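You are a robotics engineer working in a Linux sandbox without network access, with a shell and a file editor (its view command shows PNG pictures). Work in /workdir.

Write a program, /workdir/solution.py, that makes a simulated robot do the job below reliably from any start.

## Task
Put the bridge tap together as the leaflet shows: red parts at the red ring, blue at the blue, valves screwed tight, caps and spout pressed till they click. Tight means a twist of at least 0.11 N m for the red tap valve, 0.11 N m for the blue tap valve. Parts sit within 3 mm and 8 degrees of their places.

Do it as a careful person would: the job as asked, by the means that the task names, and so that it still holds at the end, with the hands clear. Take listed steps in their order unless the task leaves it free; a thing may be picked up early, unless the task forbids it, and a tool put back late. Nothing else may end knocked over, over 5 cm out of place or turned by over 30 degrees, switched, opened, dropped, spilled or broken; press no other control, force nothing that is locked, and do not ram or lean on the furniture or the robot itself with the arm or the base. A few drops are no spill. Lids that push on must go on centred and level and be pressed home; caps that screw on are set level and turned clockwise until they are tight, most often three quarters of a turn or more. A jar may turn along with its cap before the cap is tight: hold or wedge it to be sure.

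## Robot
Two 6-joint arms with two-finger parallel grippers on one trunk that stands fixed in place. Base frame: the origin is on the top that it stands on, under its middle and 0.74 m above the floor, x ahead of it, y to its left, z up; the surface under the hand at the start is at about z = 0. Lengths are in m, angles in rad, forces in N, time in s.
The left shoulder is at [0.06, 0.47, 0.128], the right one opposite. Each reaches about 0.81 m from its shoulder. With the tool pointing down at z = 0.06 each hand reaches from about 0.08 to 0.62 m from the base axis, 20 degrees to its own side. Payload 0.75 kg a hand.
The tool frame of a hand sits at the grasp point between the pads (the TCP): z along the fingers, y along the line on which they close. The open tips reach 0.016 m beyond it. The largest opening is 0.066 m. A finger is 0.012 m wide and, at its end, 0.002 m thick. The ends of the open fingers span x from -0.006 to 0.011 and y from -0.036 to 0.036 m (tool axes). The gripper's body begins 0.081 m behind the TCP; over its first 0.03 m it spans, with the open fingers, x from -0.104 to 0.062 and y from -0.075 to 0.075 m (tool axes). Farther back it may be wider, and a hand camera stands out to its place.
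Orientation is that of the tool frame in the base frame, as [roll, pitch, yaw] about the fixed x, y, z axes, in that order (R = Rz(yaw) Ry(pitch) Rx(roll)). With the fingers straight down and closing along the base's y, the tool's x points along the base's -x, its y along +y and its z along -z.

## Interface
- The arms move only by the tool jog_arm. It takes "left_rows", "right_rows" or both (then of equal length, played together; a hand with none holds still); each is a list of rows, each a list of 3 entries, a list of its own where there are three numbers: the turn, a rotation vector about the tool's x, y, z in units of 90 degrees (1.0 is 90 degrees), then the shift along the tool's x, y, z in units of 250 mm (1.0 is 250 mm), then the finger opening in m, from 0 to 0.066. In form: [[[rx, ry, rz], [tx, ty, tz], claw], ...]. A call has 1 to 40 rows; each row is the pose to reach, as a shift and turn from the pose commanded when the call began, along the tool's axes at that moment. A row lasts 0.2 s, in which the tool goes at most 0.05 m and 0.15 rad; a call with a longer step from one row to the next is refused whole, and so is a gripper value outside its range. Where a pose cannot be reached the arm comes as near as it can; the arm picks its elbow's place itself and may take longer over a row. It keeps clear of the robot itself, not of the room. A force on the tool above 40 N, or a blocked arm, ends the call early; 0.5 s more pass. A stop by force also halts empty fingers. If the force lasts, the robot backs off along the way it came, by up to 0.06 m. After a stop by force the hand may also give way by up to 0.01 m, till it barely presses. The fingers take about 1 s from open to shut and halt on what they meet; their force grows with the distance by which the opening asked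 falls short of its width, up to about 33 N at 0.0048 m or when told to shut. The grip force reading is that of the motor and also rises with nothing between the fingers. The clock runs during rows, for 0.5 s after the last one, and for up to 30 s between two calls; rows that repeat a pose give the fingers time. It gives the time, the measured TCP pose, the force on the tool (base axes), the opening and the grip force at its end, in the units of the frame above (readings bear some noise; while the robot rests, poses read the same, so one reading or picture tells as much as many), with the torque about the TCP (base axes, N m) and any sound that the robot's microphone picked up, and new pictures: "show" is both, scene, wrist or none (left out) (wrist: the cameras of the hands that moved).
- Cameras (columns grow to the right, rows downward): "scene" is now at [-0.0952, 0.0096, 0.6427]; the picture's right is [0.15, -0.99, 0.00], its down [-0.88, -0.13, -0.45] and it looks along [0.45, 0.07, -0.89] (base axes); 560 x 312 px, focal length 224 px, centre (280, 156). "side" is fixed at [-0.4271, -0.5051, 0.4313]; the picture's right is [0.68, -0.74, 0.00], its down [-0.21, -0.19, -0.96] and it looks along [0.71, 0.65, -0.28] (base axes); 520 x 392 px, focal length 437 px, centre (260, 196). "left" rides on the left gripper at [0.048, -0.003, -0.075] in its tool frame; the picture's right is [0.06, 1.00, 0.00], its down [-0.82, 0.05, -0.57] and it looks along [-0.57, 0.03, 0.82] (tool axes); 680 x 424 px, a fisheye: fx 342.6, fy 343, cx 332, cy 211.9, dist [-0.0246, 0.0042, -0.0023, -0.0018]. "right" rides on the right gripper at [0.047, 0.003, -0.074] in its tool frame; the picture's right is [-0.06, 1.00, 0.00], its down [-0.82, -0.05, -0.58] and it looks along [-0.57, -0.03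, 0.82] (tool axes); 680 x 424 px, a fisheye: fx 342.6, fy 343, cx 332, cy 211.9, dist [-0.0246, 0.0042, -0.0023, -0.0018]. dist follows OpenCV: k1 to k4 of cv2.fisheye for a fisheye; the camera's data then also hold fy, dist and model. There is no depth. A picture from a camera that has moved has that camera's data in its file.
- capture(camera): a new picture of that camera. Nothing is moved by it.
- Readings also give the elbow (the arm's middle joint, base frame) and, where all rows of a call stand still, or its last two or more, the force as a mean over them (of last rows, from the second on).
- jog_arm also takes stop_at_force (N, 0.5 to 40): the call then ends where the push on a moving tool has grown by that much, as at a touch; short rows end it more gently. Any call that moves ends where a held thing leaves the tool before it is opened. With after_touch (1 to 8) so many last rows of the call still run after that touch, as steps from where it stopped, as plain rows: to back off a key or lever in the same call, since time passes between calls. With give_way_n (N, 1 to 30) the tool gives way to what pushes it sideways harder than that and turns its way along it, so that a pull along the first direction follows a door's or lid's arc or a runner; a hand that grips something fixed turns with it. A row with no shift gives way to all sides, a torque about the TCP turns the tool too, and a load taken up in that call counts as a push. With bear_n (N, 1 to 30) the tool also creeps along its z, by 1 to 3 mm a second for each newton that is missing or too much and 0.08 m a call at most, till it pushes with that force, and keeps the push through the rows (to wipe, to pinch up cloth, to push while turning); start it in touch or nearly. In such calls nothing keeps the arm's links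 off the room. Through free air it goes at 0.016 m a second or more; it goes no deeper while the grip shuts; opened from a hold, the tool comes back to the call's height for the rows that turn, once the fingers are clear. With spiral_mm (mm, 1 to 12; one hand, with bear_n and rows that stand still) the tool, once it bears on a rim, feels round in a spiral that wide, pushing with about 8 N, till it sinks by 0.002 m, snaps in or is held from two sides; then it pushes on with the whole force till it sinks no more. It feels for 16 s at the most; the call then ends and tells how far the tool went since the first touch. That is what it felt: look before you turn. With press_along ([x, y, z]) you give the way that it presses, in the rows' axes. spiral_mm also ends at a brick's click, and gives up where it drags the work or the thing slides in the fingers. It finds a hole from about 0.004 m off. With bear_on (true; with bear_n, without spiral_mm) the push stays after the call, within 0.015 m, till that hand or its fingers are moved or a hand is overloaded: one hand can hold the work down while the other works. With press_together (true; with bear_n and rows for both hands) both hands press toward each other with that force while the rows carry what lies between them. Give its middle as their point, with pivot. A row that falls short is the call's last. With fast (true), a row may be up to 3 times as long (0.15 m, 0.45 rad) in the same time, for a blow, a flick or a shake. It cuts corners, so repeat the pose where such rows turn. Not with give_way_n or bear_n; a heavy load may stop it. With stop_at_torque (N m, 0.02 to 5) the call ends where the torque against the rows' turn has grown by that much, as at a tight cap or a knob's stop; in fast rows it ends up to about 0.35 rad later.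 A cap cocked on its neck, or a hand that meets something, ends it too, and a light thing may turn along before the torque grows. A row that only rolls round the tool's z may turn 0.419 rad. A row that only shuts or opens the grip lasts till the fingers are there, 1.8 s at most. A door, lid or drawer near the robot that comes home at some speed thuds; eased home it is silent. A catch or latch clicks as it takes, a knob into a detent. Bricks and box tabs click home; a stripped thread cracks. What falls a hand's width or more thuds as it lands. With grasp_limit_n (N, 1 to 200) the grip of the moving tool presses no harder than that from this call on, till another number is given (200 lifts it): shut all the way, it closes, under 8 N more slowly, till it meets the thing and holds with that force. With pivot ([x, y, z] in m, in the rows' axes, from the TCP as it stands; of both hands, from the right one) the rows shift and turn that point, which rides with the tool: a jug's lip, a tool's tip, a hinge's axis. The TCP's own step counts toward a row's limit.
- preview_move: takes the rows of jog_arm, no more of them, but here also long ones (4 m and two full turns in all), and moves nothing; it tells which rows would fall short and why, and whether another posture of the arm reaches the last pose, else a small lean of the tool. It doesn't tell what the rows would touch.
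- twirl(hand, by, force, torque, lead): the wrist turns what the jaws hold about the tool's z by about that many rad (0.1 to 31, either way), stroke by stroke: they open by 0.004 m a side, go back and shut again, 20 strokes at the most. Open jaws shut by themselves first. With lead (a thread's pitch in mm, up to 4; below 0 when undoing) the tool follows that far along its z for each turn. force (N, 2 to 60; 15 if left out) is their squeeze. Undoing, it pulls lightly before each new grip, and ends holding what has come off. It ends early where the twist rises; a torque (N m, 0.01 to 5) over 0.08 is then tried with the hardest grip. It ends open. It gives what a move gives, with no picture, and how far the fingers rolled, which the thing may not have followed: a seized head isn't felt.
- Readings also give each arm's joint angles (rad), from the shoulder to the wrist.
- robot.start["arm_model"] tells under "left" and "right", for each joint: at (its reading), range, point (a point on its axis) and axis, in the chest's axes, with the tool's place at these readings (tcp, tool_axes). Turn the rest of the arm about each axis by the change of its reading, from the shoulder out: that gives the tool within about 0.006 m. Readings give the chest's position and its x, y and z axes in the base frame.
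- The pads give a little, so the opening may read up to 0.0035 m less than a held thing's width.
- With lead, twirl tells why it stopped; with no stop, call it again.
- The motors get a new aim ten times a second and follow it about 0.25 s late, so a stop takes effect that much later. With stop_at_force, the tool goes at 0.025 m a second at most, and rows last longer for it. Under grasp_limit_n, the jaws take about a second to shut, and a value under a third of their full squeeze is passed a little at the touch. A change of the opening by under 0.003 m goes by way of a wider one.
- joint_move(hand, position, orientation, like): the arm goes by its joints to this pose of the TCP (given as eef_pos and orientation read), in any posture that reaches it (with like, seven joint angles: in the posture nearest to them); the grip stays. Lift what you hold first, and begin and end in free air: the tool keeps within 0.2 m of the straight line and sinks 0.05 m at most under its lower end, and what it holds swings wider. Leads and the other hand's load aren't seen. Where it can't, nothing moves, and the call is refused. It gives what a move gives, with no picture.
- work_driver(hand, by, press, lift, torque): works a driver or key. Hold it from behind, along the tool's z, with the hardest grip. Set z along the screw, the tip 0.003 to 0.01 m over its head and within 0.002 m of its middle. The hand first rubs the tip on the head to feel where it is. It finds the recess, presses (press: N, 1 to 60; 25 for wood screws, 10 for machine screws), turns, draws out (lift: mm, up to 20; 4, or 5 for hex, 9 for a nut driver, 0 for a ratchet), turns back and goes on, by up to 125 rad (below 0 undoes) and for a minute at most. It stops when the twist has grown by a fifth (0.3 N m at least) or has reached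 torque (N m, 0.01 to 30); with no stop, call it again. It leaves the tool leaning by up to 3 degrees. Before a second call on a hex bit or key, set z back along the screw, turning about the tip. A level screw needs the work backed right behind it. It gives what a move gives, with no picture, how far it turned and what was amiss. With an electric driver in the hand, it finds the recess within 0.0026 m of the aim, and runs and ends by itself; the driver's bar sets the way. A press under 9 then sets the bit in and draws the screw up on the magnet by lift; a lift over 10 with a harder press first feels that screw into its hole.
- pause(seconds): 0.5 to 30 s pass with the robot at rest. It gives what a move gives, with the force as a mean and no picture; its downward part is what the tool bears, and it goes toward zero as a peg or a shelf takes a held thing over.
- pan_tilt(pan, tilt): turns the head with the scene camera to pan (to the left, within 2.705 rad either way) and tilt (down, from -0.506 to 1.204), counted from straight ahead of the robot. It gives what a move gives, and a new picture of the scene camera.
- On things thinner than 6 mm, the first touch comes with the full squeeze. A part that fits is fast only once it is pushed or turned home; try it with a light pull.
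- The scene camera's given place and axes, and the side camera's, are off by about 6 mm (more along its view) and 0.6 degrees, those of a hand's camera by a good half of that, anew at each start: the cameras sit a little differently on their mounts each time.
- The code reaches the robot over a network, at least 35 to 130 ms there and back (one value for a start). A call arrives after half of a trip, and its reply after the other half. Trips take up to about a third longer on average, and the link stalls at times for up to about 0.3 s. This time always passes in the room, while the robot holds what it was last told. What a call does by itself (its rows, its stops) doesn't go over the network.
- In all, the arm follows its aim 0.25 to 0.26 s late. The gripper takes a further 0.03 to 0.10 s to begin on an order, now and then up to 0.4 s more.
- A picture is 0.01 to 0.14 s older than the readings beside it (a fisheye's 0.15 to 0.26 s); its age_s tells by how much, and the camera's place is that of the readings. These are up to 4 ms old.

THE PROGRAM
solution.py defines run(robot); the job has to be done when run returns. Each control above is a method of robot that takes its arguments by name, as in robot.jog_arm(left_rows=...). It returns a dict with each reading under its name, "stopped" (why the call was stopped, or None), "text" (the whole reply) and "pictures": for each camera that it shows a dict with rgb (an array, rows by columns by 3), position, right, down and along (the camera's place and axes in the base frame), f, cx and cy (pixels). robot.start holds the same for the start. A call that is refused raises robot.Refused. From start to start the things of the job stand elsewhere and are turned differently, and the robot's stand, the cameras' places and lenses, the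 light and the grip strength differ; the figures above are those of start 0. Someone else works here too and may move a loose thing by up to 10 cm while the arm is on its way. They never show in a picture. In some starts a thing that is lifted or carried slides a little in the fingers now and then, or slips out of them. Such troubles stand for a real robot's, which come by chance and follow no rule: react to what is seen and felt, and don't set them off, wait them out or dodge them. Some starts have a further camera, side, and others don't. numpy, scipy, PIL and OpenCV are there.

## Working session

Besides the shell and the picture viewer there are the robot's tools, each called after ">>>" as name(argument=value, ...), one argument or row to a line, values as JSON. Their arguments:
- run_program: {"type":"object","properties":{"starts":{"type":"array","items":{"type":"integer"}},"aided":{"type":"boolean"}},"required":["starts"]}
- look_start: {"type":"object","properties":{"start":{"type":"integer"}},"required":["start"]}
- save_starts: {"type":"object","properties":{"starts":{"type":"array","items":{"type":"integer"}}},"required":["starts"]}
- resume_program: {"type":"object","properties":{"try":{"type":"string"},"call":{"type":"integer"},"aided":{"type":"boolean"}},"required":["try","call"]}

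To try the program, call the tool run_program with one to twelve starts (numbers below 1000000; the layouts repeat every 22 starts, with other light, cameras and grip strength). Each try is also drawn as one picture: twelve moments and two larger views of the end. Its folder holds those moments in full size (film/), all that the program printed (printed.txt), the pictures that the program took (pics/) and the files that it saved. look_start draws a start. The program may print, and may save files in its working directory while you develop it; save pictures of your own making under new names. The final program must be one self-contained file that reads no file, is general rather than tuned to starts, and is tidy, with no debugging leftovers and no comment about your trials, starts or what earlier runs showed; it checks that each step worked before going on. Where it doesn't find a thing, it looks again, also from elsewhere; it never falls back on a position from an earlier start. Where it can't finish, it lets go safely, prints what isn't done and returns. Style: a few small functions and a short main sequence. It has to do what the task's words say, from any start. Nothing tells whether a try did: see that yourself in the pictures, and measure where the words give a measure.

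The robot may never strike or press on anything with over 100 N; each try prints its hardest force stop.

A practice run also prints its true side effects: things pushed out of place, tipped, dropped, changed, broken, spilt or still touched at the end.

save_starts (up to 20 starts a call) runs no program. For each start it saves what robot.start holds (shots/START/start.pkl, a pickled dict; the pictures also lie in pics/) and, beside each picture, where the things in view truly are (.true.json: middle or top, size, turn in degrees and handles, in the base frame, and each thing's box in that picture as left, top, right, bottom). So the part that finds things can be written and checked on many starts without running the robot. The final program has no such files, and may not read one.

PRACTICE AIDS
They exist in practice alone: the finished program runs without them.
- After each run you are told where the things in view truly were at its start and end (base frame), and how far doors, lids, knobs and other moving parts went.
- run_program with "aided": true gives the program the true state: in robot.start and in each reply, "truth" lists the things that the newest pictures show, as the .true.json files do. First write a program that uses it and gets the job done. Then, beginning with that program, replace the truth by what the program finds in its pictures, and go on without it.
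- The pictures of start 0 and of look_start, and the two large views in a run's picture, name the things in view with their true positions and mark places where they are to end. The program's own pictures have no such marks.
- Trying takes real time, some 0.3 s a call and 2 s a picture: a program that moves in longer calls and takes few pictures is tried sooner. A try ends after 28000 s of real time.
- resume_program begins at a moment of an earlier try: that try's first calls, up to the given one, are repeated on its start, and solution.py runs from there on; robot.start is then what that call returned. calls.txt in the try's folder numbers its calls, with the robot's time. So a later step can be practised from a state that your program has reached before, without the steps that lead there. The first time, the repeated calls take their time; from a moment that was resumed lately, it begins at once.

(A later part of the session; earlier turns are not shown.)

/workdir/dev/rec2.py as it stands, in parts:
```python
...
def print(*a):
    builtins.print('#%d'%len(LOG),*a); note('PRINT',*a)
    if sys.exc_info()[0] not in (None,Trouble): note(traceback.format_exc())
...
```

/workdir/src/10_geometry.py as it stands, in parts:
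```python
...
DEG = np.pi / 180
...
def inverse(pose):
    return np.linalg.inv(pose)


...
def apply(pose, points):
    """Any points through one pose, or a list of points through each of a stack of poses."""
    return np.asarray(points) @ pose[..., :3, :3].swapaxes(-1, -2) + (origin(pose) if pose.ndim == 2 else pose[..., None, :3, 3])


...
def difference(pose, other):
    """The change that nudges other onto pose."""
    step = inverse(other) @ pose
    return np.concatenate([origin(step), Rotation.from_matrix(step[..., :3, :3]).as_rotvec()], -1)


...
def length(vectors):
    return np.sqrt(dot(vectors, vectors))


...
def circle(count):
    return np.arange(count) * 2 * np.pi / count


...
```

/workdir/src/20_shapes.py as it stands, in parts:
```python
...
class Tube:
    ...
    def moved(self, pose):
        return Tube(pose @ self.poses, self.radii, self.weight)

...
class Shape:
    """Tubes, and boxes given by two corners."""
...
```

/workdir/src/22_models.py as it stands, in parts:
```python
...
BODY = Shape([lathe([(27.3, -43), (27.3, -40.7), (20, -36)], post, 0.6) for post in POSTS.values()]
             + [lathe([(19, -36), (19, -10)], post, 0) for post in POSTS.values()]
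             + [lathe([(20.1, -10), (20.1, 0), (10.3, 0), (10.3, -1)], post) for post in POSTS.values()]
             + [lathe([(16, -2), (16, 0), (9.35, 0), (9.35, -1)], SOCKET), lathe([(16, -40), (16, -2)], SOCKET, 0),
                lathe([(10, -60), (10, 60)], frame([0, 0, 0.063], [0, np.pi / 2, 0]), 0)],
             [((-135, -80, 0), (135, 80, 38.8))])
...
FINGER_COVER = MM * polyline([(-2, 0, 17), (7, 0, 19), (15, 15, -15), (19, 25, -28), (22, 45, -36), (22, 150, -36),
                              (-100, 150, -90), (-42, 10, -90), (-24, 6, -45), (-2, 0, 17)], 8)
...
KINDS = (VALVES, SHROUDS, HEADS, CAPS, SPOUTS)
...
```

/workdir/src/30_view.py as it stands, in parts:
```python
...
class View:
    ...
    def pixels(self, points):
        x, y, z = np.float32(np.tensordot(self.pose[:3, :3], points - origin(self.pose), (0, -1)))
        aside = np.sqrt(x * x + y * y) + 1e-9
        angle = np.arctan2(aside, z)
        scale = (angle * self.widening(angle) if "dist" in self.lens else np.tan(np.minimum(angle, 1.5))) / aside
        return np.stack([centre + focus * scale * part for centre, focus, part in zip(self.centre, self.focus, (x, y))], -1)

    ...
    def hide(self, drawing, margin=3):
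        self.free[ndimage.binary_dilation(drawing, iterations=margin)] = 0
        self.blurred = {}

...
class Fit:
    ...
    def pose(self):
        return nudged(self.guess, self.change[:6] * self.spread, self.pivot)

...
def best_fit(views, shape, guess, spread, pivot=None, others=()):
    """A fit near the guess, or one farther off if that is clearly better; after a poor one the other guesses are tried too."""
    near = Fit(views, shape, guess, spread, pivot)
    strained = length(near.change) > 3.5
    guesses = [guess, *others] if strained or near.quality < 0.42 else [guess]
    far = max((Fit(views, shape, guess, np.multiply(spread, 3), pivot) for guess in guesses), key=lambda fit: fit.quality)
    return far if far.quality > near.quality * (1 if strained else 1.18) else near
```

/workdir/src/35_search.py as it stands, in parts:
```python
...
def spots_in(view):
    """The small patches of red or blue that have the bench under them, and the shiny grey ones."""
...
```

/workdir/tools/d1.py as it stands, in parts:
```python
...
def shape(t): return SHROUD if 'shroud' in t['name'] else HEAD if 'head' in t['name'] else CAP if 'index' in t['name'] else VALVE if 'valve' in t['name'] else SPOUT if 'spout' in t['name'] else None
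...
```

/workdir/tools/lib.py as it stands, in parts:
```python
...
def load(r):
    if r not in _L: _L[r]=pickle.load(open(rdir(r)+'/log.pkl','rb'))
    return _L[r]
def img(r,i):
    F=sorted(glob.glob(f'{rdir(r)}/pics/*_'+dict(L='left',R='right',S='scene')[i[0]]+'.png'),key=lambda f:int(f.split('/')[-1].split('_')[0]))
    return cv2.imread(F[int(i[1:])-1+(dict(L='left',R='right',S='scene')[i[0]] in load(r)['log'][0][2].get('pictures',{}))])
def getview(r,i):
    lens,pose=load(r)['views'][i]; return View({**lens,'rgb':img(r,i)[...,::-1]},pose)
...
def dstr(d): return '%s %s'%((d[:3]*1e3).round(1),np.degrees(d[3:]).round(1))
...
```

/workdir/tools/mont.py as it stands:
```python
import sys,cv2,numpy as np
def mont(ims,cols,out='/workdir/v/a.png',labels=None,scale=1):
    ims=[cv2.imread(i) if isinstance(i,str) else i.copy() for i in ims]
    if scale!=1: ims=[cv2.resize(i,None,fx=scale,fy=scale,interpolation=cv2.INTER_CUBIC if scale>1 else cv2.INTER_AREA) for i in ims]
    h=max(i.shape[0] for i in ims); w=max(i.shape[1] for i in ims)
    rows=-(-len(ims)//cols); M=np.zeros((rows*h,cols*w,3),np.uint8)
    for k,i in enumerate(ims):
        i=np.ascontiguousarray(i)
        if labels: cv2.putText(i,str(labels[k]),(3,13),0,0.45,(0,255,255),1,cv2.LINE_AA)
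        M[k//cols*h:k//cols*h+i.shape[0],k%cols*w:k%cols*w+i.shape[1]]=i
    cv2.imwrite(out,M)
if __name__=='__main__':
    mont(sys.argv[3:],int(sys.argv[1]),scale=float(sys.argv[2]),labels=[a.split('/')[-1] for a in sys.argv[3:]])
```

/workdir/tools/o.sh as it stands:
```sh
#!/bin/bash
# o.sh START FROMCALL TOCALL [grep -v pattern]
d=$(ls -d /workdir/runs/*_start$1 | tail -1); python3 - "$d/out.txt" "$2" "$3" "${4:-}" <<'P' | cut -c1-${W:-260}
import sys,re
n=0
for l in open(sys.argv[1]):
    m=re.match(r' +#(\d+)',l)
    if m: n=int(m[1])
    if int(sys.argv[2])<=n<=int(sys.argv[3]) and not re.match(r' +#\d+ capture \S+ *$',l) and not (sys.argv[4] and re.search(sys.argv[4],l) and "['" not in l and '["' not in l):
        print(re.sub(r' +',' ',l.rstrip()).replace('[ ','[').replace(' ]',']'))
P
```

```bash
cd /workdir/tools; W=190 ./o.sh 105 668 703 'views_of_tap|fit watch' | head -60; echo; W=190 ./o.sh 97 445 500 'views_of_tap|fit watch' | head -80
```

```text
 #668 t1601 l 4 [169.1 245.5 246.4] lag [-0.9 1.2 -0.3] F [1.7 0.1 3.7] Tz -0.18 w14.8
 #669 t1602 l 5 [169.2 245.4 242.7] lag [-0.7 0.8 -0.9] F [1.7 0.5 3.6] Tz -0.16 w14.8
 #670 t1604 l 4 [169.2 245.5 241.6] lag [-0.8 1.1 -1.1] F [0.3 2.8 3.4] Tz -0.21 w14.8
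== watch
 #671 t1608 r 13 [151.5 93.4 203.3] lag [-0.3 -1.7 -2.] F [2.8 17.4 1.5] Tz -0.06 w65.9
 #673 t1611 r 13 [266.3 95.4 172.1] lag [-2.2 0.1 -1.3] F [-10.3 -13.4 -2.7] Tz -0.2 w65.9
 #675 t1617 r 22 [318.1 -467. 308.3] lag [0.2 0.9 0.9] F [7.3 0.1 3.9] Tz 0.04 w65.9
 #676 t1619 l 5 [168.6 245.4 238.6] lag [-1.2 0.7 -1.1] F [1.1 0.1 3.3] Tz -0.16 w14.8
 #677 t1620 l 4 [169.2 245.4 237.] lag [-1. 1.2 -1.8] F [-1.1 2.1 2.9] Tz -0.2 w14.8
 #678 t1622 l 1 [169.4 245.3 236.6] lag [-0.4 -0.5 -1.8] F [1.3 0.6 1.7] Tz -0.17 w30.6
 #679 t1624 l 8 [204.7 268.9 262.] lag [0.8 -0.2 -1.9] F [-8.3 1.6 -3.8] Tz 0.28 w30.6
== measure
 #680 t1633 l 33 [93.2 277.4 205.3] lag [0.1 2.5 0.] F [-1.6 2.1 5.3] Tz 0.25 w65.9
 #682 t1638 l 15 [159.8 279. 325.4] lag [0.9 1.2 -0.8] F [-3.3 4.7 -9.] Tz 0.1 w65.9
 #684 t1643 l 15 [256.8 302.1 203.7] lag [0.4 1.3 -1.6] F [-1.7 -0.4 2.2] Tz -0.13 w65.9
 fit measure SPOUT L114 L115 L116 q0.28 [-0.3 0. 66.1] lean 1.7@-89 yaw -14.3 chg [-0.3 0. -3.1] [1.7 0.2 -14.6] TRUE d[-9.9 -7.7 -8.6] yaw -180.0 tilt 7 z 0.065
 fit measure SPOUT L114 L115 L116 q0.34 [0.1 -0.1 72.1] lean 5.5@-133 yaw -21.4 chg [0.1 -0.1 2.9] [4.7 -2.9 -21.6] TRUE d[0.1 -2. -6.1] yaw -180.0 tilt 7 z 0.065
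== adjust
== take_hold left spout [187.6 206.2 72.1] lean 5.5@70 yaw -178.4 grasp z166 az-86 tilt20
 #686 t1657 l 35 [204.1 283.1 279.] lag [0. 1.1 -0.2] F [7.3 -2.8 4.6] Tz -0.14 w33.8
 fit take_hold SPOUT L117 q0.40 [187.4 209.3 73.6] lean 5.7@75 yaw -178.0 chg [-1.2 3.5 1.1] [-0.3 -0.3 0.5] TRUE d[-1.5 0.7 -5.] yaw -180.0 tilt 7 z 0.065
 #688 t1659 l 5 [196.4 279.4 256.1] lag [0.4 1.8 -1.6] F [7.5 -4.1 5.7] Tz -0.1 w33.8
 #689 t1660 l 6 [190.6 268.9 236.5] lag [0.5 -0.1 1.6] F [4.9 -2.5 5.2] Tz -0.16 w33.8
 #690 t1662 l 1 [190.5 268.5 236.3] lag [0.4 -0.5 1.4] F [5.1 -1.7 6.] Tz -0.16 w16.6
 #691 t1664 l 10 [173.7 263.9 236.4] lag [-0.9 -2.7 1.8] F [5.8 -4.9 5.8] Tz -0.33 w16.2
 #692 t1666 l 5 [173.4 264.3 235.2] lag [0.6 -3.2 5.1] F [2.5 -2.5 7.7] Tz -0.13 w15.1
 #693 t1667 l 5 [174.5 263.9 234.5] lag [2.8 -4.9 9.1] F [1.5 0.2 16.3] Tz -0.14 w14.8
 #694 t1669 l 5 [174.6 262.6 233.6] lag [3.6 -7.8 12.8] F [2.7 0.7 20.8] Tz -0.14 w14.8
 #695 t1671 l 5 [174.6 262.5 230.9] lag [3.6 -8.4 14.3] F [1.4 0.2 22.5] Tz -0.12 w14.0
 #696 t1672 l 1 [174.7 262.4 230.9] lag [0.5 -3. 11.9] F [-0.2 0.6 -1.6] Tz 0.03 w29.9
 #697 t1675 l 8 [180.3 285.2 274.5] lag [1.5 0.9 -1.1] F [0. -1.8 -6.7] Tz 0.18 w29.9
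== measure
 #698 t1683 l 29 [93.2 276.3 204.5] lag [0.1 1.5 -0.8] F [-4.1 -2.7 3.9] Tz 0.18 w65.9
 #700 t1687 l 14 [160. 279.8 325.8] lag [0.7 1.9 -0.4] F [3.1 -5.6 7.4] Tz 0.08 w65.9
 #702 t1692 l 16 [257. 300.6 204.] lag [0.6 -0.1 -1.3] F [-0.6 1.2 3.3] Tz -0.16 w65.9
 fit measure SPOUT L118 L119 L120 q0.33 [0.5 -0.4 66.9] lean 3.8@-137 yaw -0.7 chg [0.5 -0.4 -2.3] [2.6 -2.8 -0.5] TRUE d[0.4 -0.1 -10.8] yaw -158.0 tilt 5 z 0.07
 fit measure SPOUT L118 L119 L120 q0.34 [0.9 -0.5 66.9] lean 3.9@-139 yaw -0.6 chg [0.9 -0.5 -2.3] [2.6 -2.9 -0.4] TRUE d[0.2 -0. -10.8] yaw -158.0 tilt 5 z 0.07
== install blue cross head @703
== measure

 #446 t984 l 21 [314.9 470.7 300.3] lag [-2.4 -0.8 0.] F [4.6 -0.6 0.3] Tz -0.05 w65.8
 #447 t985 r 5 [189.3 -52.9 241.4] lag [-0.1 -0.7 1.7] F [1.2 8.9 0.8] Tz -0.02 w17.3
 #448 t987 r 4 [189.1 -53. 239.8] lag [-0.2 -0.7 1.1] F [-0.7 11.2 1.9] Tz -0.12 w17.3
 #449 t988 r 1 [189.3 -53.5 239.6] lag [1.3 -0.7 1.2] F [-0.3 1.2 -3.3] Tz 0.13 w33.1
 #450 t990 r 8 [166.9 -60.6 282.1] lag [-0.8 0.3 -2.] F [0.8 2.5 -5.8] Tz 0.11 w33.1
== measure
 #451 t997 r 27 [219.4 -143.2 201.5] lag [-0.5 -2.7 -3.8] F [-1.4 -0.4 3.1] Tz -0.03 w66.0
 #453 t1003 r 24 [178.5 -67. 327.3] lag [0.1 -0.1 -1.] F [-2.5 -12. -9.7] Tz 0.07 w66.0
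 #455 t1008 r 18 [313.6 -92.7 198.8] lag [-0.9 -0.4 -6.5] F [-7.7 -7. -1.4] Tz -0.14 w66.0
 fit measure SPOUT R27 R28 R29 q0.42 [-1. -0.5 70.3] lean 2.5@18 yaw 104.9 chg [-0.2 1.1 1.1] [2.5 0.1 -0.2] TRUE d[0.1 -0.3 -0.2] yaw -46.0 tilt 3 z 0.065
 fit measure SPOUT R27 R28 R29 q0.43 [-1.6 -0.3 70.6] lean 2.9@15 yaw 105.0 chg [0.1 1.7 1.4] [2.9 -0. -0.] TRUE d[0.3 -0.4 -0.3] yaw -46.0 tilt 3 z 0.065
== adjust
== take_hold right spout [220.5 -22.1 70.3] lean 2.5@-131 yaw -44.4 grasp z166 az-94 tilt16
 #457 t1018 r 15 [196.7 -65.7 279.3] lag [0.5 0.2 -2.9] F [0.2 1.1 -5.5] Tz -0.03 w34.1
 fit take_hold SPOUT R30 q0.56 [220.1 -21.7 68.6] lean 2.5@-127 yaw -45.4 chg [-0.9 0.9 -1.6] [0.1 0.2 -1.] TRUE d[-4.1 1.8 -1.9] yaw -46.0 tilt 3 z 0.065
 #459 t1019 r 5 [189.5 -63.2 254.4] lag [-0.5 -1.4 -2.] F [6.5 13.9 5.7] Tz 0.09 w34.1
 #460 t1021 r 6 [184.3 -58.7 233.4] lag [-0.2 -0.5 1.1] F [6.8 13.2 3.7] Tz 0.11 w34.1
 #461 t1022 r 1 [184.1 -58.8 233.] lag [-0.4 -0.7 0.7] F [4.5 10.8 3.2] Tz 0.04 w14.9
 #462 t1030 r 34 [187. 15.7 234.1] lag [-3.1 6.9 2.] F [-2.3 -8.8 -0.4] Tz 0.28 w14.4
 #463 t1031 r 5 [187. 16.1 233.9] lag [-2.6 9.4 5.4] F [2.3 18.7 12.9] Tz 0.24 w14.4
 #464 t1033 r 5 [186.5 15.7 234.] lag [-2.4 9.4 9.4] F [3. 19.3 12.] Tz 0.26 w14.4
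 #465 t1034 r 5 [186. 15.5 233.7] lag [-2.6 11.5 12.7] F [1.6 19.3 13.1] Tz 0.26 w14.4
 #466 t1036 r 5 [185.5 15.5 233.7] lag [-2.2 13.5 16.4] F [2. 18.9 14.9] Tz 0.28 w14.4
 #467 t1037 r 5 [185.2 15.3 233.8] lag [-2.2 14.3 20.4] F [2.3 18.6 17.6] Tz 0.28 w14.4
 #468 t1039 r 5 [185.1 15.8 233.7] lag [-2.1 16. 24.1] F [1.9 16.3 19.] Tz 0.27 w14.4
 #469 t1040 r 4 [185.2 17.2 232.9] lag [-1.8 18.6 25.2] F [1. 16.6 19.9] Tz 0.26 w14.4 ['heard: snap']
 #470 t1041 r 1 [191.8 9.8 218.7] lag [-2.2 -0.8 12.4] F [-1.1 -1.1 2.2] Tz 0.08 w30.2
 #471 t1043 r 8 [181. -0.6 263.] lag [-0.7 -0.1 -3.5] F [1.5 2.1 -5.6] Tz 0.07 w30.2
== measure
 #472 t1047 r 11 [182.6 -134.1 202.3] lag [-1.2 0.1 -3.] F [3. 8. 2.4] Tz 0.01 w66.0
 #474 t1050 r 8 [177.6 -12.6 315.5] lag [-0.2 0.9 -2.9] F [-3.5 -15.4 -10.1] Tz 0.09 w66.0
 #476 t1054 r 13 [287.7 -117.5 202.6] lag [-0.9 0.1 -2.7] F [9.4 8.6 1.6] Tz 0.17 w66.0
 fit measure SPOUT R31 R32 R33 q0.31 [-0.5 -1. 69.2] lean 1.5@-39 yaw -0.3 chg [-0.5 -1. -0.] [1. 1.2 -0.4] TRUE d[4.6 5.6 -0.8] yaw -146.0 tilt 0 z 0.069
 fit measure SPOUT R31 R32 R33 q0.33 [-0.8 -2.8 68.6] lean 1.3@-12 yaw 0.6 chg [-0.8 -2.8 -0.6] [0.3 1.2 0.6] TRUE d[3.7 6. -0.8] yaw -146.0 tilt 0 z 0.069
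== install blue cross head @477
== measure
 #478 t1060 r 13 [139.9 -106.8 224.3] lag [-2.3 -0.3 -2.1] F [2.6 11.5 3.4] Tz -0.02 w66.0
 #480 t1064 r 16 [200.6 -75.4 224.1] lag [-1.1 0.8 -2.3] F [-4.7 -10.1 -5.2] Tz -0.08 w66.0
 fit measure HEAD R34 R35 q0.28 [74.2 -2.1 120.] lean 2.4@-114 yaw 132.2 chg [-0.9 2. 7.8] [-2.2 -0.9 -2.1] TRUE d[0.4 1.8 8.] yaw 115.0 tilt 0 z 0.112
 fit measure HEAD R34 R35 q0.34 [74.1 -5.4 117.4] lean 3.0@-124 yaw 129.2 chg [-3.2 4.4 5.2] [-2.9 -0.7 -5.1] TRUE d[-0.9 4.9 5.3] yaw 115.0 tilt 0 z 0.112
== adjust
== take_hold right cross head [154.7 -56.5 117.4] lean 3.0@86 yaw -19.9 grasp z23 az90 tilt20
 #482 t1070 r 16 [148.4 -71.7 185.9] lag [-0.2 -1.1 -2.] F [1.9 11.7 2.3] Tz -0.04 w43.0
 fit take_hold HEAD R36 q0.32 [145.2 -50.4 117.1] lean 2.9@89 yaw -19.0 chg [-9.5 6. -0.3] [0.1 -0.1 0.9] TRUE d[-2.8 -2.9 5.1] yaw 115.0 tilt 0 z 0.112
 #484 t1072 r 5 [140.5 -58.6 160.6] lag [-1.4 -0.8 -3.] F [0.1 0.8 3.5] Tz -0.05 w43.0
 #485 t1074 r 6 [143.9 -52.1 139.1] lag [-0.8 -1.2 -0.7] F [-0.4 1.1 5.] Tz -0.02 w43.0
 #486 t1075 r 1 [146.3 -47.3 141.5] lag [1.6 3.7 1.7] F [1.6 3.7 -0.5] Tz -0.02 w19.9
PRINT Trouble: the fingers did not close well on the cross head.
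== recover
 #487 t1076 r 1 [145.6 -51.4 138.5] lag [0.9 -0.5 -1.3] F [0. -2.5 2.2] Tz 0.01 w36.0
 #488 t1078 r 8 [139.8 -64.3 183.7] lag [-0.4 0.8 -2.6] F [0.8 3.1 -5.6] Tz 0.0 w36.0
== survey
 #489 t1082 r 16 [320.9 -470.6 299.8] lag [1.5 0.9 0.3] F [3.6 0. -3.] Tz 0.05 w36.0
 #490 pan_tilt S2
 #491 t1095 l 18 [246.9 80. 201.8] lag [-0.7 3.2 1.] F [-0.5 0.6 2.9] Tz -0.1 w65.8
 fit measure_body tap L61 q0.40 [214. -15.2 -2.5] lean 0.4@164 yaw -154.0 chg [-2. -9.6 3.9] [-0.8 0. -0.8]
 #493 t1101 l 19 [143.1 6.5 277.4] lag [-1.7 -0.8 4.] F [-1.1 4. 0.5] Tz 0.02 w65.8
 fit measure_body tap L62 q0.38 [214.8 -15.1 -5.9] lean 0.1@-15 yaw -152.9 chg [-0.5 -2. 6.] [-0.3 0.1 -1.1]
 #495 t1109 l 21 [172.2 90.1 162.9] lag [-8.1 -2.3 0.5] F [-3.2 -2.9 4.8] Tz -0.01 w66.0
 fit measure_body tap L63 q0.38 [217.3 -19. -4.9] lean 0.5@-180 yaw -153.1 chg [1.5 -3.1 6.3] [-0.6 -0.2 0.1]
 #497 t1115 l 16 [253.1 36.8 241.] lag [-0.7 2.1 1.5] F [8.7 -16.5 6.] Tz -0.02 w65.8 ['heard: pop']
 fit measure_body tap L64 q0.41 [213.7 -14.6 0.3] lean 0.0@108 yaw -153.7 chg [0.5 -2.7 -0.4] [0.1 -0. 0.4]
 #499 t1120 l 20 [315. 471.8 304.8] lag [-2.4 -0.2 0.7] F [8.5 0. 4.7] Tz -0.01 w65.8
 #500 t1125 r 16 [216.4 -73.9 218.8] lag [0.8 1.5 -1.3] F [-1.9 -5.3 -0.7] Tz -0.02 w66.0
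```

```bash
cd /workdir/tools; W=150 ./o.sh 97 451 482 | grep views_of_tap; W=150 ./o.sh 105 680 703 | grep views_of_tap; cat /workdir/runs/032_*/out.txt | grep 'fit views_of_tap' | sed -E 's/.* q([0-9.]+) .*/\1/' | sort -n | awk '{a[NR]=$1} END{print NR,a[1],a[5],a[10],a[20],a[int(NR/2)],a[NR]}'; W=190 ./o.sh 98 309 320 | head -20; W=190 ./o.sh 91 479 515 'views_of|^ +#(49|50)' | head -50
```

```text
 fit views_of_tap tap R27 q0.43 [219.7 -22.3 -1.3] lean 0.3@-136 yaw -149.3 chg [0.2 -1.1 -1.3] [-0.1 0.3 -0.]
 fit views_of_tap tap R28 q0.41 [220.5 -22. -0.5] lean 0.3@-130 yaw -149.1 chg [-0.2 -0.8 -0.2] [0.3 0.2 -0.]
 fit views_of_tap tap R29 q0.40 [219.9 -21.6 -0.2] lean 0.4@-105 yaw -149.0 chg [-0.2 -0.9 -0.2] [-0.3 0.3 0.2]
 fit views_of_tap tap R31 q0.34 [211.2 -22.2 3.3] lean 1.0@43 yaw -151.3 chg [5.2 -5.5 3.3] [0.2 -1. -2.1]
 fit views_of_tap tap R32 q0.34 [212.1 -17.9 -0.9] lean 1.3@-34 yaw -148.8 chg [1.7 0.3 4.] [-1.1 0.5 0.5]
 fit views_of_tap tap R33 q0.34 [213. -17.4 2.4] lean 0.9@34 yaw -149.9 chg [1.7 -9.8 2.4] [0. -0.9 -0.8]
 fit views_of_tap tap R34 q0.30 [210.7 -15.8 -2.5] lean 0.2@27 yaw -147.7 chg [-10.4 3.4 -2.2] [-0.1 0.1 1.4]
 fit views_of_tap tap R35 q0.30 [214.9 -16.5 -0.4] lean 0.5@-4 yaw -149.4 chg [-6.9 5.2 0.1] [-0.1 0.5 -0.3]
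 fit views_of_tap tap L114 q0.42 [187.1 204.1 0.1] lean 0.5@15 yaw -157.2 chg [0.4 1.8 0.1] [-0.1 -0.5 -0.2]
 fit views_of_tap tap L115 q0.43 [187.4 206.2 0.2] lean 0.4@-3 yaw -156.9 chg [-0.9 0.3 -0.6] [-0.2 0.1 0.3]
 fit views_of_tap tap L116 q0.40 [186.6 207.1 0.2] lean 0.4@-29 yaw -156.4 chg [0.2 -0.6 0.2] [-0.4 -0.3 0.6]
 fit views_of_tap tap L118 q0.41 [188.5 205.3 -0.1] lean 0.4@-10 yaw -156.4 chg [-1. 1.5 -0.1] [-0.2 -0.3 0.6]
 fit views_of_tap tap L119 q0.45 [187.4 207.2 -0.6] lean 0.2@-30 yaw -157.0 chg [-0.7 -0.4 0.3] [-0.2 0.1 0.1]
 fit views_of_tap tap L120 q0.37 [187.3 205.1 0.3] lean 0.1@47 yaw -157.0 chg [0.6 0.6 0.3] [0.1 -0.1 -0.]
388 0.23 0.32 0.34 0.37 0.45 0.63
 fit views_of_tap tap L44 q0.52 [274.8 -25.5 0.7] lean 0.6@-162 yaw -26.9 chg [-1.1 0.3 0.2] [0.6 0. -1.]
 fit views_of_tap tap L45 q0.55 [274.5 -24.9 -0.1] lean 0.5@-147 yaw -26.7 chg [-1.5 0. -0.4] [0.5 0.1 -0.9]
 fit measure SHROUD L44 L45 q0.44 [-74.9 -0.3 88.2] lean 0.9@-50 yaw -45.6 chg [0.3 -0.1 2.] [0.1 0.9 0.3] TRUE d[-0.3 0.5 2.2] yaw 102.0 tilt 0 z 0.086
 fit measure SHROUD L44 L45 q0.42 [-74.8 -0.7 87.9] lean 0.7@-21 yaw -47.7 chg [0.7 -0.4 1.7] [-0.3 0.6 -1.8] TRUE d[-0.4 0.2 1.9] yaw 102.0 tilt 0 z 0.086
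== install blue cross head @309
 PLAN cost 17.5 left False cpu 4
 PLAN cost 16.1 left False cpu 4
== take_hold left cross head [221.3 166.3 12.9] lean 0.0@167 yaw 53.0 grasp z23 az-90 tilt20
 #310 t742 l 18 [206.6 177.9 82.3] lag [0.4 0.2 -0.3] F [2.9 -8.7 -1.3] Tz 0.06 w42.9
 fit take_hold HEAD L46 q0.40 [221. 166.7 12.5] lean 0.1@171 yaw 52.4 chg [-0.3 0.3 -0.4] [-0. -0.1 -0.6] TRUE d[-2. 2.7 3.5] yaw 96.0 tilt 0 z 0.009
 #312 t744 l 5 [212.9 174. 59.8] lag [0.2 1. 1.2] F [-0.2 0.3 3.6] Tz 0.01 w42.9
 #313 t746 l 6 [219.5 168.2 34.9] lag [-0.1 0.5 -0.3] F [0. -0.4 4.8] Tz 0.06 w42.9
 #314 t746 l 1 [219.7 167.9 34.8] lag [0.1 0.2 -0.4] F [-0.4 -1.2 6.9] Tz 0.09 w24.2
 #315 t749 l 9 [220.1 166.7 76.4] lag [0.5 -1.2 -0.8] F [-0.5 0.1 -7.8] Tz -0.14 w23.8
 fit look_at_load HEAD L47 q0.43 [222.3 164.1 53.3] lean 5.5@143 yaw 52.5 chg [0.5 0. 0.9] [-0.2 -5.5 -0.1] TRUE d[-1.5 1.7 2.2] yaw 96.0 tilt 5 z 0.048
 fit look_at_load HEAD L47 q0.43 [222.3 164.1 53.4] lean 6.2@147 yaw 52.9 chg [0.5 -0. 0.7] [-0.7 -6.2 -0.3] TRUE d[-1.6 1.7 2.3] yaw 96.0 tilt 5 z 0.048
PRINT Trouble: the cross head can't be put on as it is held.
== recover
== set_down
 #317 t752 l 8 [309.1 228.1 60.] lag [-0.6 -0.4 1.4] F [-6.3 5.2 0.2] Tz -0.03 w23.5
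 fit measure CAP R38 R39 q0.66 [-75.3 0.7 133.1] lean 0.4@118 yaw -30.2 chg [-0.6 0.4 0.9] [-0.2 -0.3 0.3] TRUE d[-0.1 0.6 0.7] yaw 139.0 tilt 0 z 0.132
 fit measure CAP R38 R39 q0.68 [-75.4 0.9 132.8] lean 0.6@54 yaw -27.8 chg [-0.8 0.6 0.6] [-0.6 0.1 2.8] TRUE d[-0.2 0.9 0.4] yaw 139.0 tilt 0 z 0.132
== install middle spout @479
 PLAN cost 3.4 right False cpu 12
== take_hold right spout [349.1 -253.7 12.4] lean 0.5@146 yaw -82.8 grasp z167 az-86 tilt27
 #480 t1150 r 16 [281.4 -249.9 223.4] lag [-0.3 0.9 0.5] F [6. 8.7 3.3] Tz -0.05 w33.8
 fit take_hold SPOUT R40 q0.45 [351.2 -250.8 12.4] lean 0.7@-143 yaw -83.4 chg [1.9 2.4 -0.2] [0.7 -0.1 -0.6] TRUE d[5.5 4.4 -2.3] yaw -84.0 tilt 0 z 0.014
 #482 t1152 r 5 [293.7 -252.3 201.2] lag [-0.8 1.1 0.5] F [0.3 1.8 5.5] Tz -0.17 w33.8
 #483 t1153 r 6 [306.2 -256.8 179.2] lag [0.7 0.1 0.8] F [-0.3 2.1 5.5] Tz -0.17 w33.8
 #484 t1154 r 1 [306.5 -257. 178.9] lag [1. -0.1 0.5] F [0. 2.4 6.6] Tz -0.15 w17.4
 #485 t1157 r 11 [307.1 -256.5 223.2] lag [2.1 1.4 -5.1] F [0.5 2.2 5.8] Tz -0.13 w0.0 ['stopped in row 10 (right hand): the held thing left the tool; the commanded pose is now the measured 
PRINT Trouble: the spout has left the fingers.
== recover
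 #486 t1158 r 1 [307.2 -256.5 225.2] lag [0.1 -0. 2.] F [1. 2.6 -2.6] Tz -0.13 w16.1
 #487 t1160 r 8 [285.2 -251. 270.4] lag [0.4 -1. 1.] F [1.9 0.7 -7.8] Tz 0.14 w16.1
== survey
 #488 t1161 joint r 0 [284.9 -250.8 270.4] lag [-0.3 0.2 -0.] F [0.5 2.5 -1.7] Tz -0.01 w16.1
 #489 t1168 r 30 [316.3 -467.7 296.2] lag [0.3 -0.1 -0.5] F [1.3 1.3 -6.4] Tz 0.02 w16.1
 fit measure_fixture SPOUT_ON_STAND R41 R42 q0.46 [349.7 -253.5 12.6] lean 0.4@-179 yaw -83.5 chg [0.2 0.8 0.5] [0.2 0.1 -0.2]
 fit measure_stand SPOUT R41 R42 q0.47 [349.6 -253.7 12.5] lean 0.3@176 yaw -83.6 chg [0.2 -0.1 -0.1] [-0. -0. -0.1] TRUE d[5.2 3.3 -1.9] yaw -84.0 tilt 0 z 0.014
== examine
== examine
== examine
== install middle spout @507
 PLAN cost 4.3 right False cpu 11
== take_hold right spout [349.6 -253.7 12.5] lean 0.3@176 yaw -83.6 grasp z167 az-86 tilt36
 fit take_hold SPOUT R43 q0.35 [351.3 -250.7 9.8] lean 0.8@-123 yaw -83.4 chg [1.5 1.8 -2.8] [0.7 -0.1 0.2] TRUE d[6.7 5. -4.7] yaw -84.0 tilt 0 z 0.014
 #511 t1248 r 5 [289.9 -255.5 196.4] lag [-1.1 -0.1 0.4] F [-0.4 1.9 5.9] Tz -0.2 w33.8
 #512 t1250 r 6 [305. -256.4 177.] lag [-0.6 1.4 1.1] F [0.6 2.6 6.2] Tz -0.23 w33.8
 #513 t1251 r 1 [305.4 -256.6 175.5] lag [-0.2 1.1 -0.4] F [-0.6 5. 4.9] Tz -0.17 w17.4
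 #514 t1254 r 11 [305.6 -257. 223.9] lag [-0.7 0.3 -2.2] F [1.3 0.9 -8.4] Tz 0.19 w17.4
== thread_on
== sight_spout
 #515 t1263 r 40 [259.1 -17.7 315.5] lag [-15.3 -28.6 29.4] F [-5.1 -11.4 -9.3] Tz 0.08 w17.4
```

```bash
cd /workdir/tools; export OMP_NUM_THREADS=1; cat > h4.py <<'E'
from lib import *
from multiprocessing import Pool
K={k.name:k for k in KINDS}
def tap_at(L,call):
    c=max(k for k in L['keep']['check'] if k<=call); S=L['keep']['check'][c]
    return Shape(BODY.tubes+[t.moved(p[2]) for _,p in S['mounted'] for t in K[p[0]].shape.tubes],BODY.boxes)
def view_of(r,f,k=0):
    L=load(r); i=f['ids'][k]; v=getview(r,i); v.pose=f['cams'][k]
    tool=v.pose@inverse(L['keep']['mount'][i[0]=='R'])
    for side in (1,-1):
        corners = v.pixels(apply(tool, (FINGER_COVER + (0, .033, 0)) * (1, side, 1)))
        v.hide(cv2.fillPoly(np.zeros(v.free.shape, np.uint8), [corners.astype(np.int32)], 1))
    return v
def one(r):
    L=load(r); out=[]
    for f in L['fits']:
        if f['label']=='views_of_tap tap':
            v=view_of(r,f); tap=tap_at(L,v.lens['call'])
            b=best_fit([v],tap,f['guess'],(3,3,2,.7,.7,1.5),f['pivot'])
            d=difference(b.pose@inverse(f['guess'])@f['pivot'],f['pose']@inverse(f['guess'])@f['pivot'])
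            if length(d[:3])>.0015 or length(d[3:])>DEG or f['q']<.36: out.append('%s %s q%.2f -> %.2f %s'%(r,f['ids'],f['q'],b.quality,dstr(d)))
    return out
if __name__=='__main__':
    for o in Pool(8).map(one,[d.split('/')[-1] for d in sorted(glob.glob('/workdir/runs/032_*'))]): print(*o,sep='\n') if o else 0
E
nproc; time python3 h4.py
```

```text
1
032_start102 ['L52'] q0.46 -> 0.46 [-2.1  1.2  0.7] [ 0.1 -0.4  0.1]
032_start102 ['R14'] q0.23 -> 0.29 [0.1 0.6 1.6] [ 0.1 -0.3  0.1]
032_start103 ['R20'] q0.35 -> 0.36 [ 0.6 -0.1  1. ] [-0.   0.4 -0. ]
032_start105 ['L121'] q0.31 -> 0.35 [ 0.8 -0.5  1.4] [0.3 0.3 0.4]
032_start105 ['L122'] q0.33 -> 0.37 [-0.3  2.9 -2.4] [-1.3 -0.3 -0.2]
032_start106 ['R23'] q0.35 -> 0.43 [ 0.2 -0.1  2.1] [0.3 0.7 1.8]
032_start108 ['L46'] q0.43 -> 0.49 [2.  1.3 1.2] [-0.3  0.6  0.1]
032_start108 ['R22'] q0.33 -> 0.39 [-0.8 -0.9  0.2] [ 0.2 -0.2 -0.4]
032_start108 ['R29'] q0.33 -> 0.40 [0.4 0.  1.1] [0.5 0.5 0.2]
032_start109 ['R32'] q0.32 -> 0.37 [-0.7 -0.9  0.2] [ 0.  -0.   0.1]
032_start109 ['R36'] q0.35 -> 0.36 [-0.2 -0.2 -0. ] [0. 0. 0.]
032_start89 ['R23'] q0.43 -> 0.42 [ 1.2  0.7 -0.8] [-0.2 -0.1  0.1]
032_start89 ['R38'] q0.41 -> 0.41 [ 0.2 -1.7 -0.4] [0.5 0.2 0.4]
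032_start91 ['R34'] q0.43 -> 0.50 [-0.6  1.   1.2] [-0.1 -0.5  0.5]
032_start97 ['R31'] q0.34 -> 0.43 [-2.6 -5.6 -4.1] [ 0.1  1.  -2.9]
032_start97 ['R32'] q0.34 -> 0.40 [0.3 4.9 4.1] [ 0.1 -2.6 -0.2]
032_start97 ['R33'] q0.34 -> 0.38 [ 1.1 -4.3 -1.8] [ 0.1  0.9 -4.3]
032_start97 ['R34'] q0.30 -> 0.40 [-4.4  5.7  5. ] [-0.5 -0.5 -5.5]
032_start97 ['R35'] q0.30 -> 0.42 [-7.1  6.3 -0.3] [-0.  -1.4 -4.4]
032_start97 ['R81'] q0.34 -> 0.34 [-0.3  0.1 -0.4] [-0.1 -0.1  0.1]
032_start97 ['R82'] q0.44 -> 0.52 [-1.   0.3 -2.4] [ 0.1 -0.3 -0.8]
032_start98 ['R39'] q0.35 -> 0.42 [-0.9  0.1 -1.9] [-0.4 -0.5  0.2]
032_start98 ['R40'] q0.33 -> 0.33 [ 1.1  1.1 -1. ] [ 0.2 -0.4 -0.3]
032_start98 ['R42'] q0.44 -> 0.41 [ 0.8 -1.7  1.4] [ 0.2 -0.1 -0.1]
real	1m53.250s
user	3m40.723s
sys	0m1.631s
```

```bash
cd /workdir/tools; W=210 ./o.sh 105 6 90 | grep -E 'RECOG|PRINT'; echo; W=210 ./o.sh 105 376 500 | grep -E 'RECOG|PRINT|fixture|==  *(survey|look)'; echo; W=210 ./o.sh 91 6 200 | grep -E 'RECOG|PRINT|== (survey|look)'
```

```text
 RECOG R8 R9 red h18 cap [201.2 -113.2 11.9] lean 0.0@-152 yaw -0.4 q0.58 TRUE d[-0.7 0.8 2.5] yaw -11.0 tilt 0 z 0.009 |CAP 1 q0.62 e5467 |CAP 0 q0.61 e5324 |CAP 87 q0.60 e4019 |CAP 84 q0.52 e2574
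 RECOG R10 R11 blue h18 cap [304.3 -37.3 10.] lean 0.0@-57 yaw -0.6 q0.72 TRUE d[-0.6 -0.3 0.6] yaw 60.0 tilt 0 z 0.009 |CAP 0 q0.73 e9073 |CAP 0 q0.73 e9043 |CAP 88 q0.48 e3198 |CAP 87 q0.50 e3125
 RECOG L8 L9 grey h18 shroud [445.6 114.7 -0.8] lean 0.0@-33 yaw -0.3 q0.44 TRUE d[4.7 5.6 -0.8] yaw 150.0 tilt 0 z 0.0 |SHROUD 1 q0.47 e807 |SHROUD 1 q0.47 e799 |SHROUD 2 q0.44 e747 |SHROUD 3 q0.43 e703
 RECOG L10 L11 blue h42 valve [480.7 450.7 -1.4] lean 0.6@-2 yaw 0.8 q0.54 TRUE d[-2.8 7.6 -1.4] yaw -112.0 tilt 0 z 0.0 |VALVE 0 q0.54 e8755 |VALVE 0 q0.53 e8485 |CAP 175 q0.36 e2052 |CAP 176 q0.35 e1929
 RECOG L12 L13 grey h16 shroud [517.5 535.8 -0.9] lean 0.0@58 yaw -0.5 q0.48 TRUE d[-4.4 7.7 -0.9] yaw 64.0 tilt 0 z 0.0 |SHROUD 1 q0.52 e476 |SHROUD 1 q0.51 e475 |SHROUD 0 q0.47 e416 |SHROUD 12 q0.35 e207
 RECOG L16 L17 red h52 valve [434.5 515. 8.1] lean 0.5@-41 yaw 0.0 q0.50 TRUE d[-3.2 6.6 -0.9] yaw 166.0 tilt 0 z 0.009 |VALVE 0 q0.50 e5967 |VALVE 0 q0.50 e5930 |CAP 177 q0.41 e2175 |CAP 177 q0.40 e2146
 RECOG L18 L19 grey h16 cross head [271.9 542.4 9.8] lean 0.0@166 yaw 19.1 q0.37 TRUE d[-4.1 2.4 0.8] yaw 155.0 tilt 0 z 0.009 |HEAD 2 q0.38 e887 |HEAD 3 q0.38 e864 |HEAD 6 q0.38 e696 |HEAD 7 q0.38 e616

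== survey
 RECOG L57 L58 grey h174 None |HEAD 29 q0.31 e54 |HEAD 2 q0.25 e33 |SHROUD 177 q0.27 e26 |HEAD 175 q0.35 e26
== look_around
 RECOG R24 R25 grey h20 shroud [534.1 -339.7 13.7] lean 75.0@0 yaw 0.2 q0.45 TRUE d[290.7 -573.8 -82.1] yaw 161.0 tilt 0 z 0.086 |SHROUD 74 q0.45 e267 |SHROUD 28 q0.25 e128 |SHROUD 0 q0.20 e82 |HEAD 1 q0.17 e74
 RECOG L75 L76 grey h114 None |SHROUD 88 q0.24 e66 |SHROUD 20 q0.33 e61 |HEAD 34 q0.33 e57 |SHROUD 0 q0.19 e52
 RECOG L83 L84 grey h158 shroud [301.4 367. 141.3] lean 20.4@91 yaw 72.8 q0.41 TRUE d[45.5 137.6 54.5] yaw 161.0 tilt 0 z 0.086 |SHROUD 20 q0.41 e539 |SHROUD 174 q0.31 e351 |SHROUD 5 q0.25 e334 |HEAD 25 q0.20 e
PRINT Trouble: no loose cross head is in sight.
== survey
 fit measure_fixture SPOUT_ON_STAND R29 R30 q0.47 [402. -160.1 12.] lean 0.8@55 yaw -81.7 chg [-2. -0. -0.6] [-0.1 0.1 -0.4]
 RECOG L89 L90 grey h22 cross head [174.8 585.9 11.1] lean 0.0@-75 yaw 69.2 q0.47 TRUE d[-5.2 -0.1 2.1] yaw 24.0 tilt 0 z 0.009 |HEAD 0 q0.47 e659 |HEAD 0 q0.46 e647 |HEAD 3 q0.45 e605 |HEAD 5 q0.42 e549

== survey
 RECOG R8 R9 red h14 cap [170. -139.9 8.1] lean 0.0@-27 yaw -0.0 q0.75 TRUE d[2. 5. -1.3] yaw -165.0 tilt 0 z 0.009 |CAP 0 q0.77 e7590 |CAP 0 q0.75 e7322 |CAP 81 q0.50 e2663 |CAP 83 q0.54 e2640
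 RECOG R10 R11 blue h6 cap [470. -102.7 -0.9] lean 0.0@175 yaw 0.1 q0.74 TRUE d[3. 6.2 -1.3] yaw 167.0 tilt 0 z 0.0 |CAP 1 q0.74 e7030 |CAP 1 q0.75 e6994 |CAP 87 q0.59 e3957 |CAP 89 q0.57 e3499
 RECOG L8 L9 grey h20 shroud [408. 175.5 -0.2] lean 0.0@-68 yaw 0.5 q0.48 TRUE d[-2.9 5.4 -0.2] yaw 93.0 tilt 0 z 0.0 |SHROUD 1 q0.50 e840 |SHROUD 1 q0.49 e833 |SHROUD 1 q0.48 e788 |SHROUD 1 q0.47 e766
 RECOG L10 L11 grey h20 shroud [297.1 183.1 1.1] lean 0.0@-13 yaw 0.0 q0.44 TRUE d[-1.8 3.9 1.1] yaw 154.0 tilt 0 z 0.0 |SHROUD 1 q0.46 e738 |SHROUD 1 q0.45 e724 |SHROUD 3 q0.45 e721 |SHROUD 0 q0.45 e712
 RECOG L12 L13 grey h12 cross head [133.7 207.1 3.1] lean 0.0@-76 yaw 4.2 q0.38 TRUE d[-3.3 4.1 3.1] yaw 50.0 tilt 0 z 0.0 |HEAD 1 q0.40 e423 |HEAD 1 q0.40 e411 |HEAD 11 q0.37 e272 |HEAD 11 q0.31 e217
 RECOG L14 L15 grey h22 cross head [327.4 363.1 11.7] lean 0.0@149 yaw 14.8 q0.38 TRUE d[-4.6 5.1 2.7] yaw -30.0 tilt 0 z 0.009 |HEAD 2 q0.40 e1058 |HEAD 2 q0.40 e1047 |HEAD 6 q0.40 e817 |HEAD 9 q0.37 e668
 RECOG L16 L17 red h42 valve [496. 418.4 -1.3] lean 0.2@35 yaw 0.4 q0.56 TRUE d[-4.9 5.4 -1.3] yaw 144.0 tilt 0 z 0.0 |VALVE 0 q0.56 e9804 |VALVE 0 q0.57 e9769 |CAP 176 q0.47 e3252 |CAP 84 q0.44 e3128
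== look_around
 RECOG L40 L41 grey h184 shroud [127.6 135.5 163.9] lean 0.0@-38 yaw -0.4 q0.27 TRUE d[-171.3 -43.6 163.9] yaw 154.0 tilt 0 z 0.0 |SHROUD 2 q0.29 e291 |HEAD 16 q0.19 e152 |SHROUD 172 q0.25 e98 |SHROUD 86 q0.29 
 RECOG L45 L46 blue h54 valve [371. 285.7 12.6] lean 6.5@-120 yaw 0.7 q0.62 TRUE d[-3.2 5.6 0.4] yaw -99.0 tilt 6 z 0.01 |VALVE 6 q0.62 e8293 |VALVE 6 q0.61 e8166 |CAP 179 q0.33 e1836 |CAP 179 q0.32 e1745
```

```bash
cd /workdir/tools; export OMP_NUM_THREADS=1; cat > h5.py <<'E'
from lib import *
r=sys.argv[1]; L=load(r); P=np.array(eval(sys.argv[2])); out=[];lab=[]
for i in sys.argv[3:]:
    v=getview(r,i); u=v.pixels(P[None])[0]; im=img(r,i).copy()
    if i[0]!='S':
        tool=v.pose@inverse(L['keep']['mount'][i[0]=='R'])
        for side in (1,-1):
            corners = v.pixels(apply(tool, (FINGER_COVER + (0, .033, 0)) * (1, side, 1)))
            v.hide(cv2.fillPoly(np.zeros(v.free.shape, np.uint8), [corners.astype(np.int32)], 1))
    S=spots_in(v); s=min(S,key=lambda s:length(s.pixels.mean(0)-u),default=None)
    vis=0<u[0]<im.shape[1] and 0<u[1]<im.shape[0]
    print(i,u,vis and v.free[int(u[1]),int(u[0])],s and (s.colour,s.place,length(s.pixels.mean(0)-u)))
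    for s in S: cv2.circle(im,tuple(s.pixels.mean(0).astype(int)),9,dict(grey=(0,255,0),red=(0,0,255),blue=(255,0,0))[s.colour],1)
    cv2.circle(im,tuple(u.astype(int)),16,(255,0,255),1)
    if vis: out.append(cv2.resize(im,(680,424))); lab.append(i)
mont(out[:4],2,labels=lab,scale=1)
E
grep -A70 '== look_around' ../runs/032_start105/out.txt | grep -oE 'capture [LR][0-9]+|== examine' | tr '\n' ' '; python3 h5.py 032_start105 '[.18,.586,.019]' S1 S2 S3 L59 L60 L61 L62 L63 L64 L65 L66 L67 L68 L69 L70
```

```text
capture L59 capture L60 capture R12 capture R13 capture R14 capture R15 capture L61 capture L62 capture L63 capture L64 capture R16 capture R17 capture R18 capture R19 capture L65 capture L66 capture L67 capture L68 capture R20 capture R21 capture R22 capture R23 capture L69 capture L70 capture L71 capture L72 == examine capture R24 capture R25 == examine capture R26 capture R27 S1 [ 85.46 194.22] 1.0 ('grey', array([0.18, 0.59, 0.02]), np.float64(1.1409789314288576))
S2 [ 85.45 194.25] 1.0 ('grey', array([0.18, 0.59, 0.02]), np.float64(1.162441544294032))
S3 [ 85.45 194.25] 1.0 ('grey', array([0.18, 0.59, 0.02]), np.float64(1.116853466422325))
L59 [ 525.02 -269.12] False ('red', array([0.28, 0.22, 0.02]), np.float64(390.12102714095613))
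L60 [397.18 299.56] 1.0 ('grey', array([0.16, 0.36, 0.02]), np.float64(89.25283734774641))
L61 [ 575.15 -251.03] False ('red', array([0.29, 0.23, 0.02]), np.float64(367.4488744189744))
L62 [ 87.99 227.69] 0.0 ('grey', array([0.16, 0.25, 0.02]), np.float64(203.17935626518218))
L63 [122.9   1.8] 0.0 ('grey', array([0.17, 0.59, 0.02]), np.float64(15.05531880105424))
L64 [298.05 231.34] 1.0 ('red', array([-0.14,  0.41,  0.02]), np.float64(310.90310588871876))
L65 [699.25 -28.81] False ('grey', array([0.58, 0.71, 0.02]), np.float64(242.04394469050638))
L66 [-29.62  14.64] False ('grey', array([0.24, 0.24, 0.02]), np.float64(280.0754078180153))
L67 [547.16 -77.81] False ('red', array([0.28, 0.2 , 0.02]), np.float64(467.5780566332188))
L68 [312.61 248.11] 1.0 ('grey', array([0.17, 0.59, 0.02]), np.float64(5.088144399835499))
L69 [ 586.2  -291.68] False ('blue', array([ 0.31, -0.03,  0.02]), np.float64(651.9776670484556))
L70 [670.96 170.39] 1.0 ('grey', array([0.24, 0.46, 0.02]), np.float64(44.0117394437797))
```

View /workdir/v/a.png

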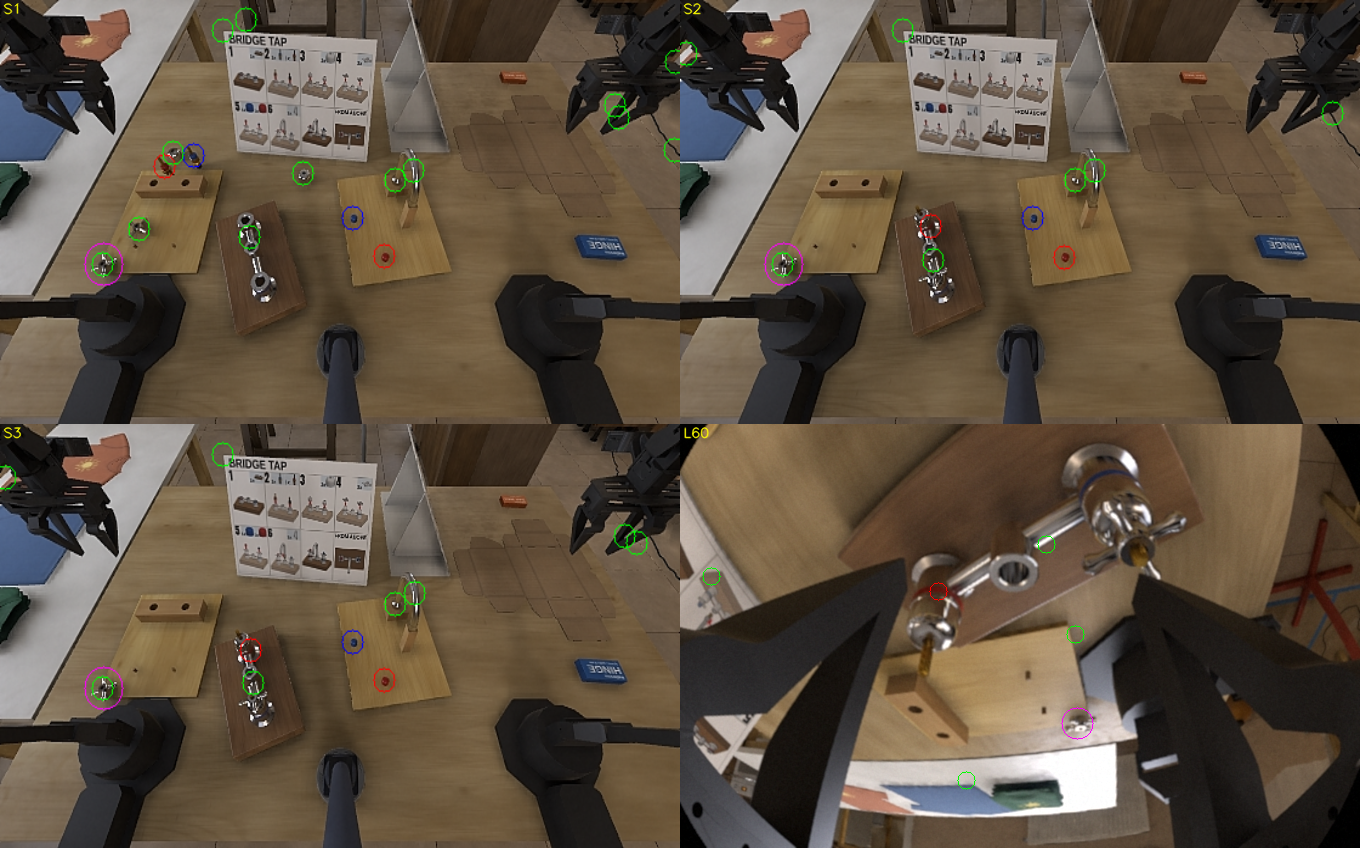

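```bash
cd /workdir/tools; export OMP_NUM_THREADS=1; grep -A12 'RECOG L18' ../runs/032_start105/out.txt | cut -c1-120 | tail -11; python3 h5.py 032_start105 '[.176,.586,.019]' L20 L21 L57 L58
```

```text
  #68 t200  l 31  [194.2 540.3 132.2] lag [ 0.2 -1.2  0.8] F [5.4 1.7 2.6] Tz -0.02 w65.9 
  #69 capture L20 
  #70 t206  l 21  [131.9 602.9 132.2] lag [-0.3 -0.3  0.9] F [1.4 6.6 3.7] Tz -0.06 w65.9 
  #71 capture L21 
   PLAN cost 1.3 left False cpu 1
== take_hold left valve [480.7 450.7  -1.4] lean 0.6@-2 yaw 0.8 grasp z49 az-15 tilt0
  #72 t211  l 15  [485.7 448.5 100.8] lag [ 1.6 -1.5  3.2] F [-3.6 -0.2  1.3] Tz 0.0 w41.0 
  #73 capture L22 
   fit take_hold VALVE L22 q0.53 [482.2 450.9  -2.1] lean 0.5@-5 yaw 0.8 chg [ 1.4  0.2 -0.8] [ 0.  -0.1  0. ] TRUE d[-1
  #74 t213  l 5  [484.9 448.6  73.2] lag [-0.2 -1.7  1.4] F [ 2.  -0.6  5. ] Tz 0.0 w41.0 
  #75 t215  l 6  [484.1 450.8  46.9] lag [-0.9  0.5  0.1] F [ 2.6 -0.7  5.5] Tz 0.02 w41.0 
L20 [338.94 113.44] 1.0 None
L21 [328.63 108.54] 1.0 ('grey', array([0.17, 0.59, 0.02]), np.float64(2.8620953565982865))
L57 [329.47 111.44] 1.0 ('grey', array([0.17, 0.59, 0.02]), np.float64(5.140991127342576))
L58 [334.27 119.79] 1.0 ('grey', array([0.17, 0.59, 0.02]), np.float64(9.088036927351839))
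```

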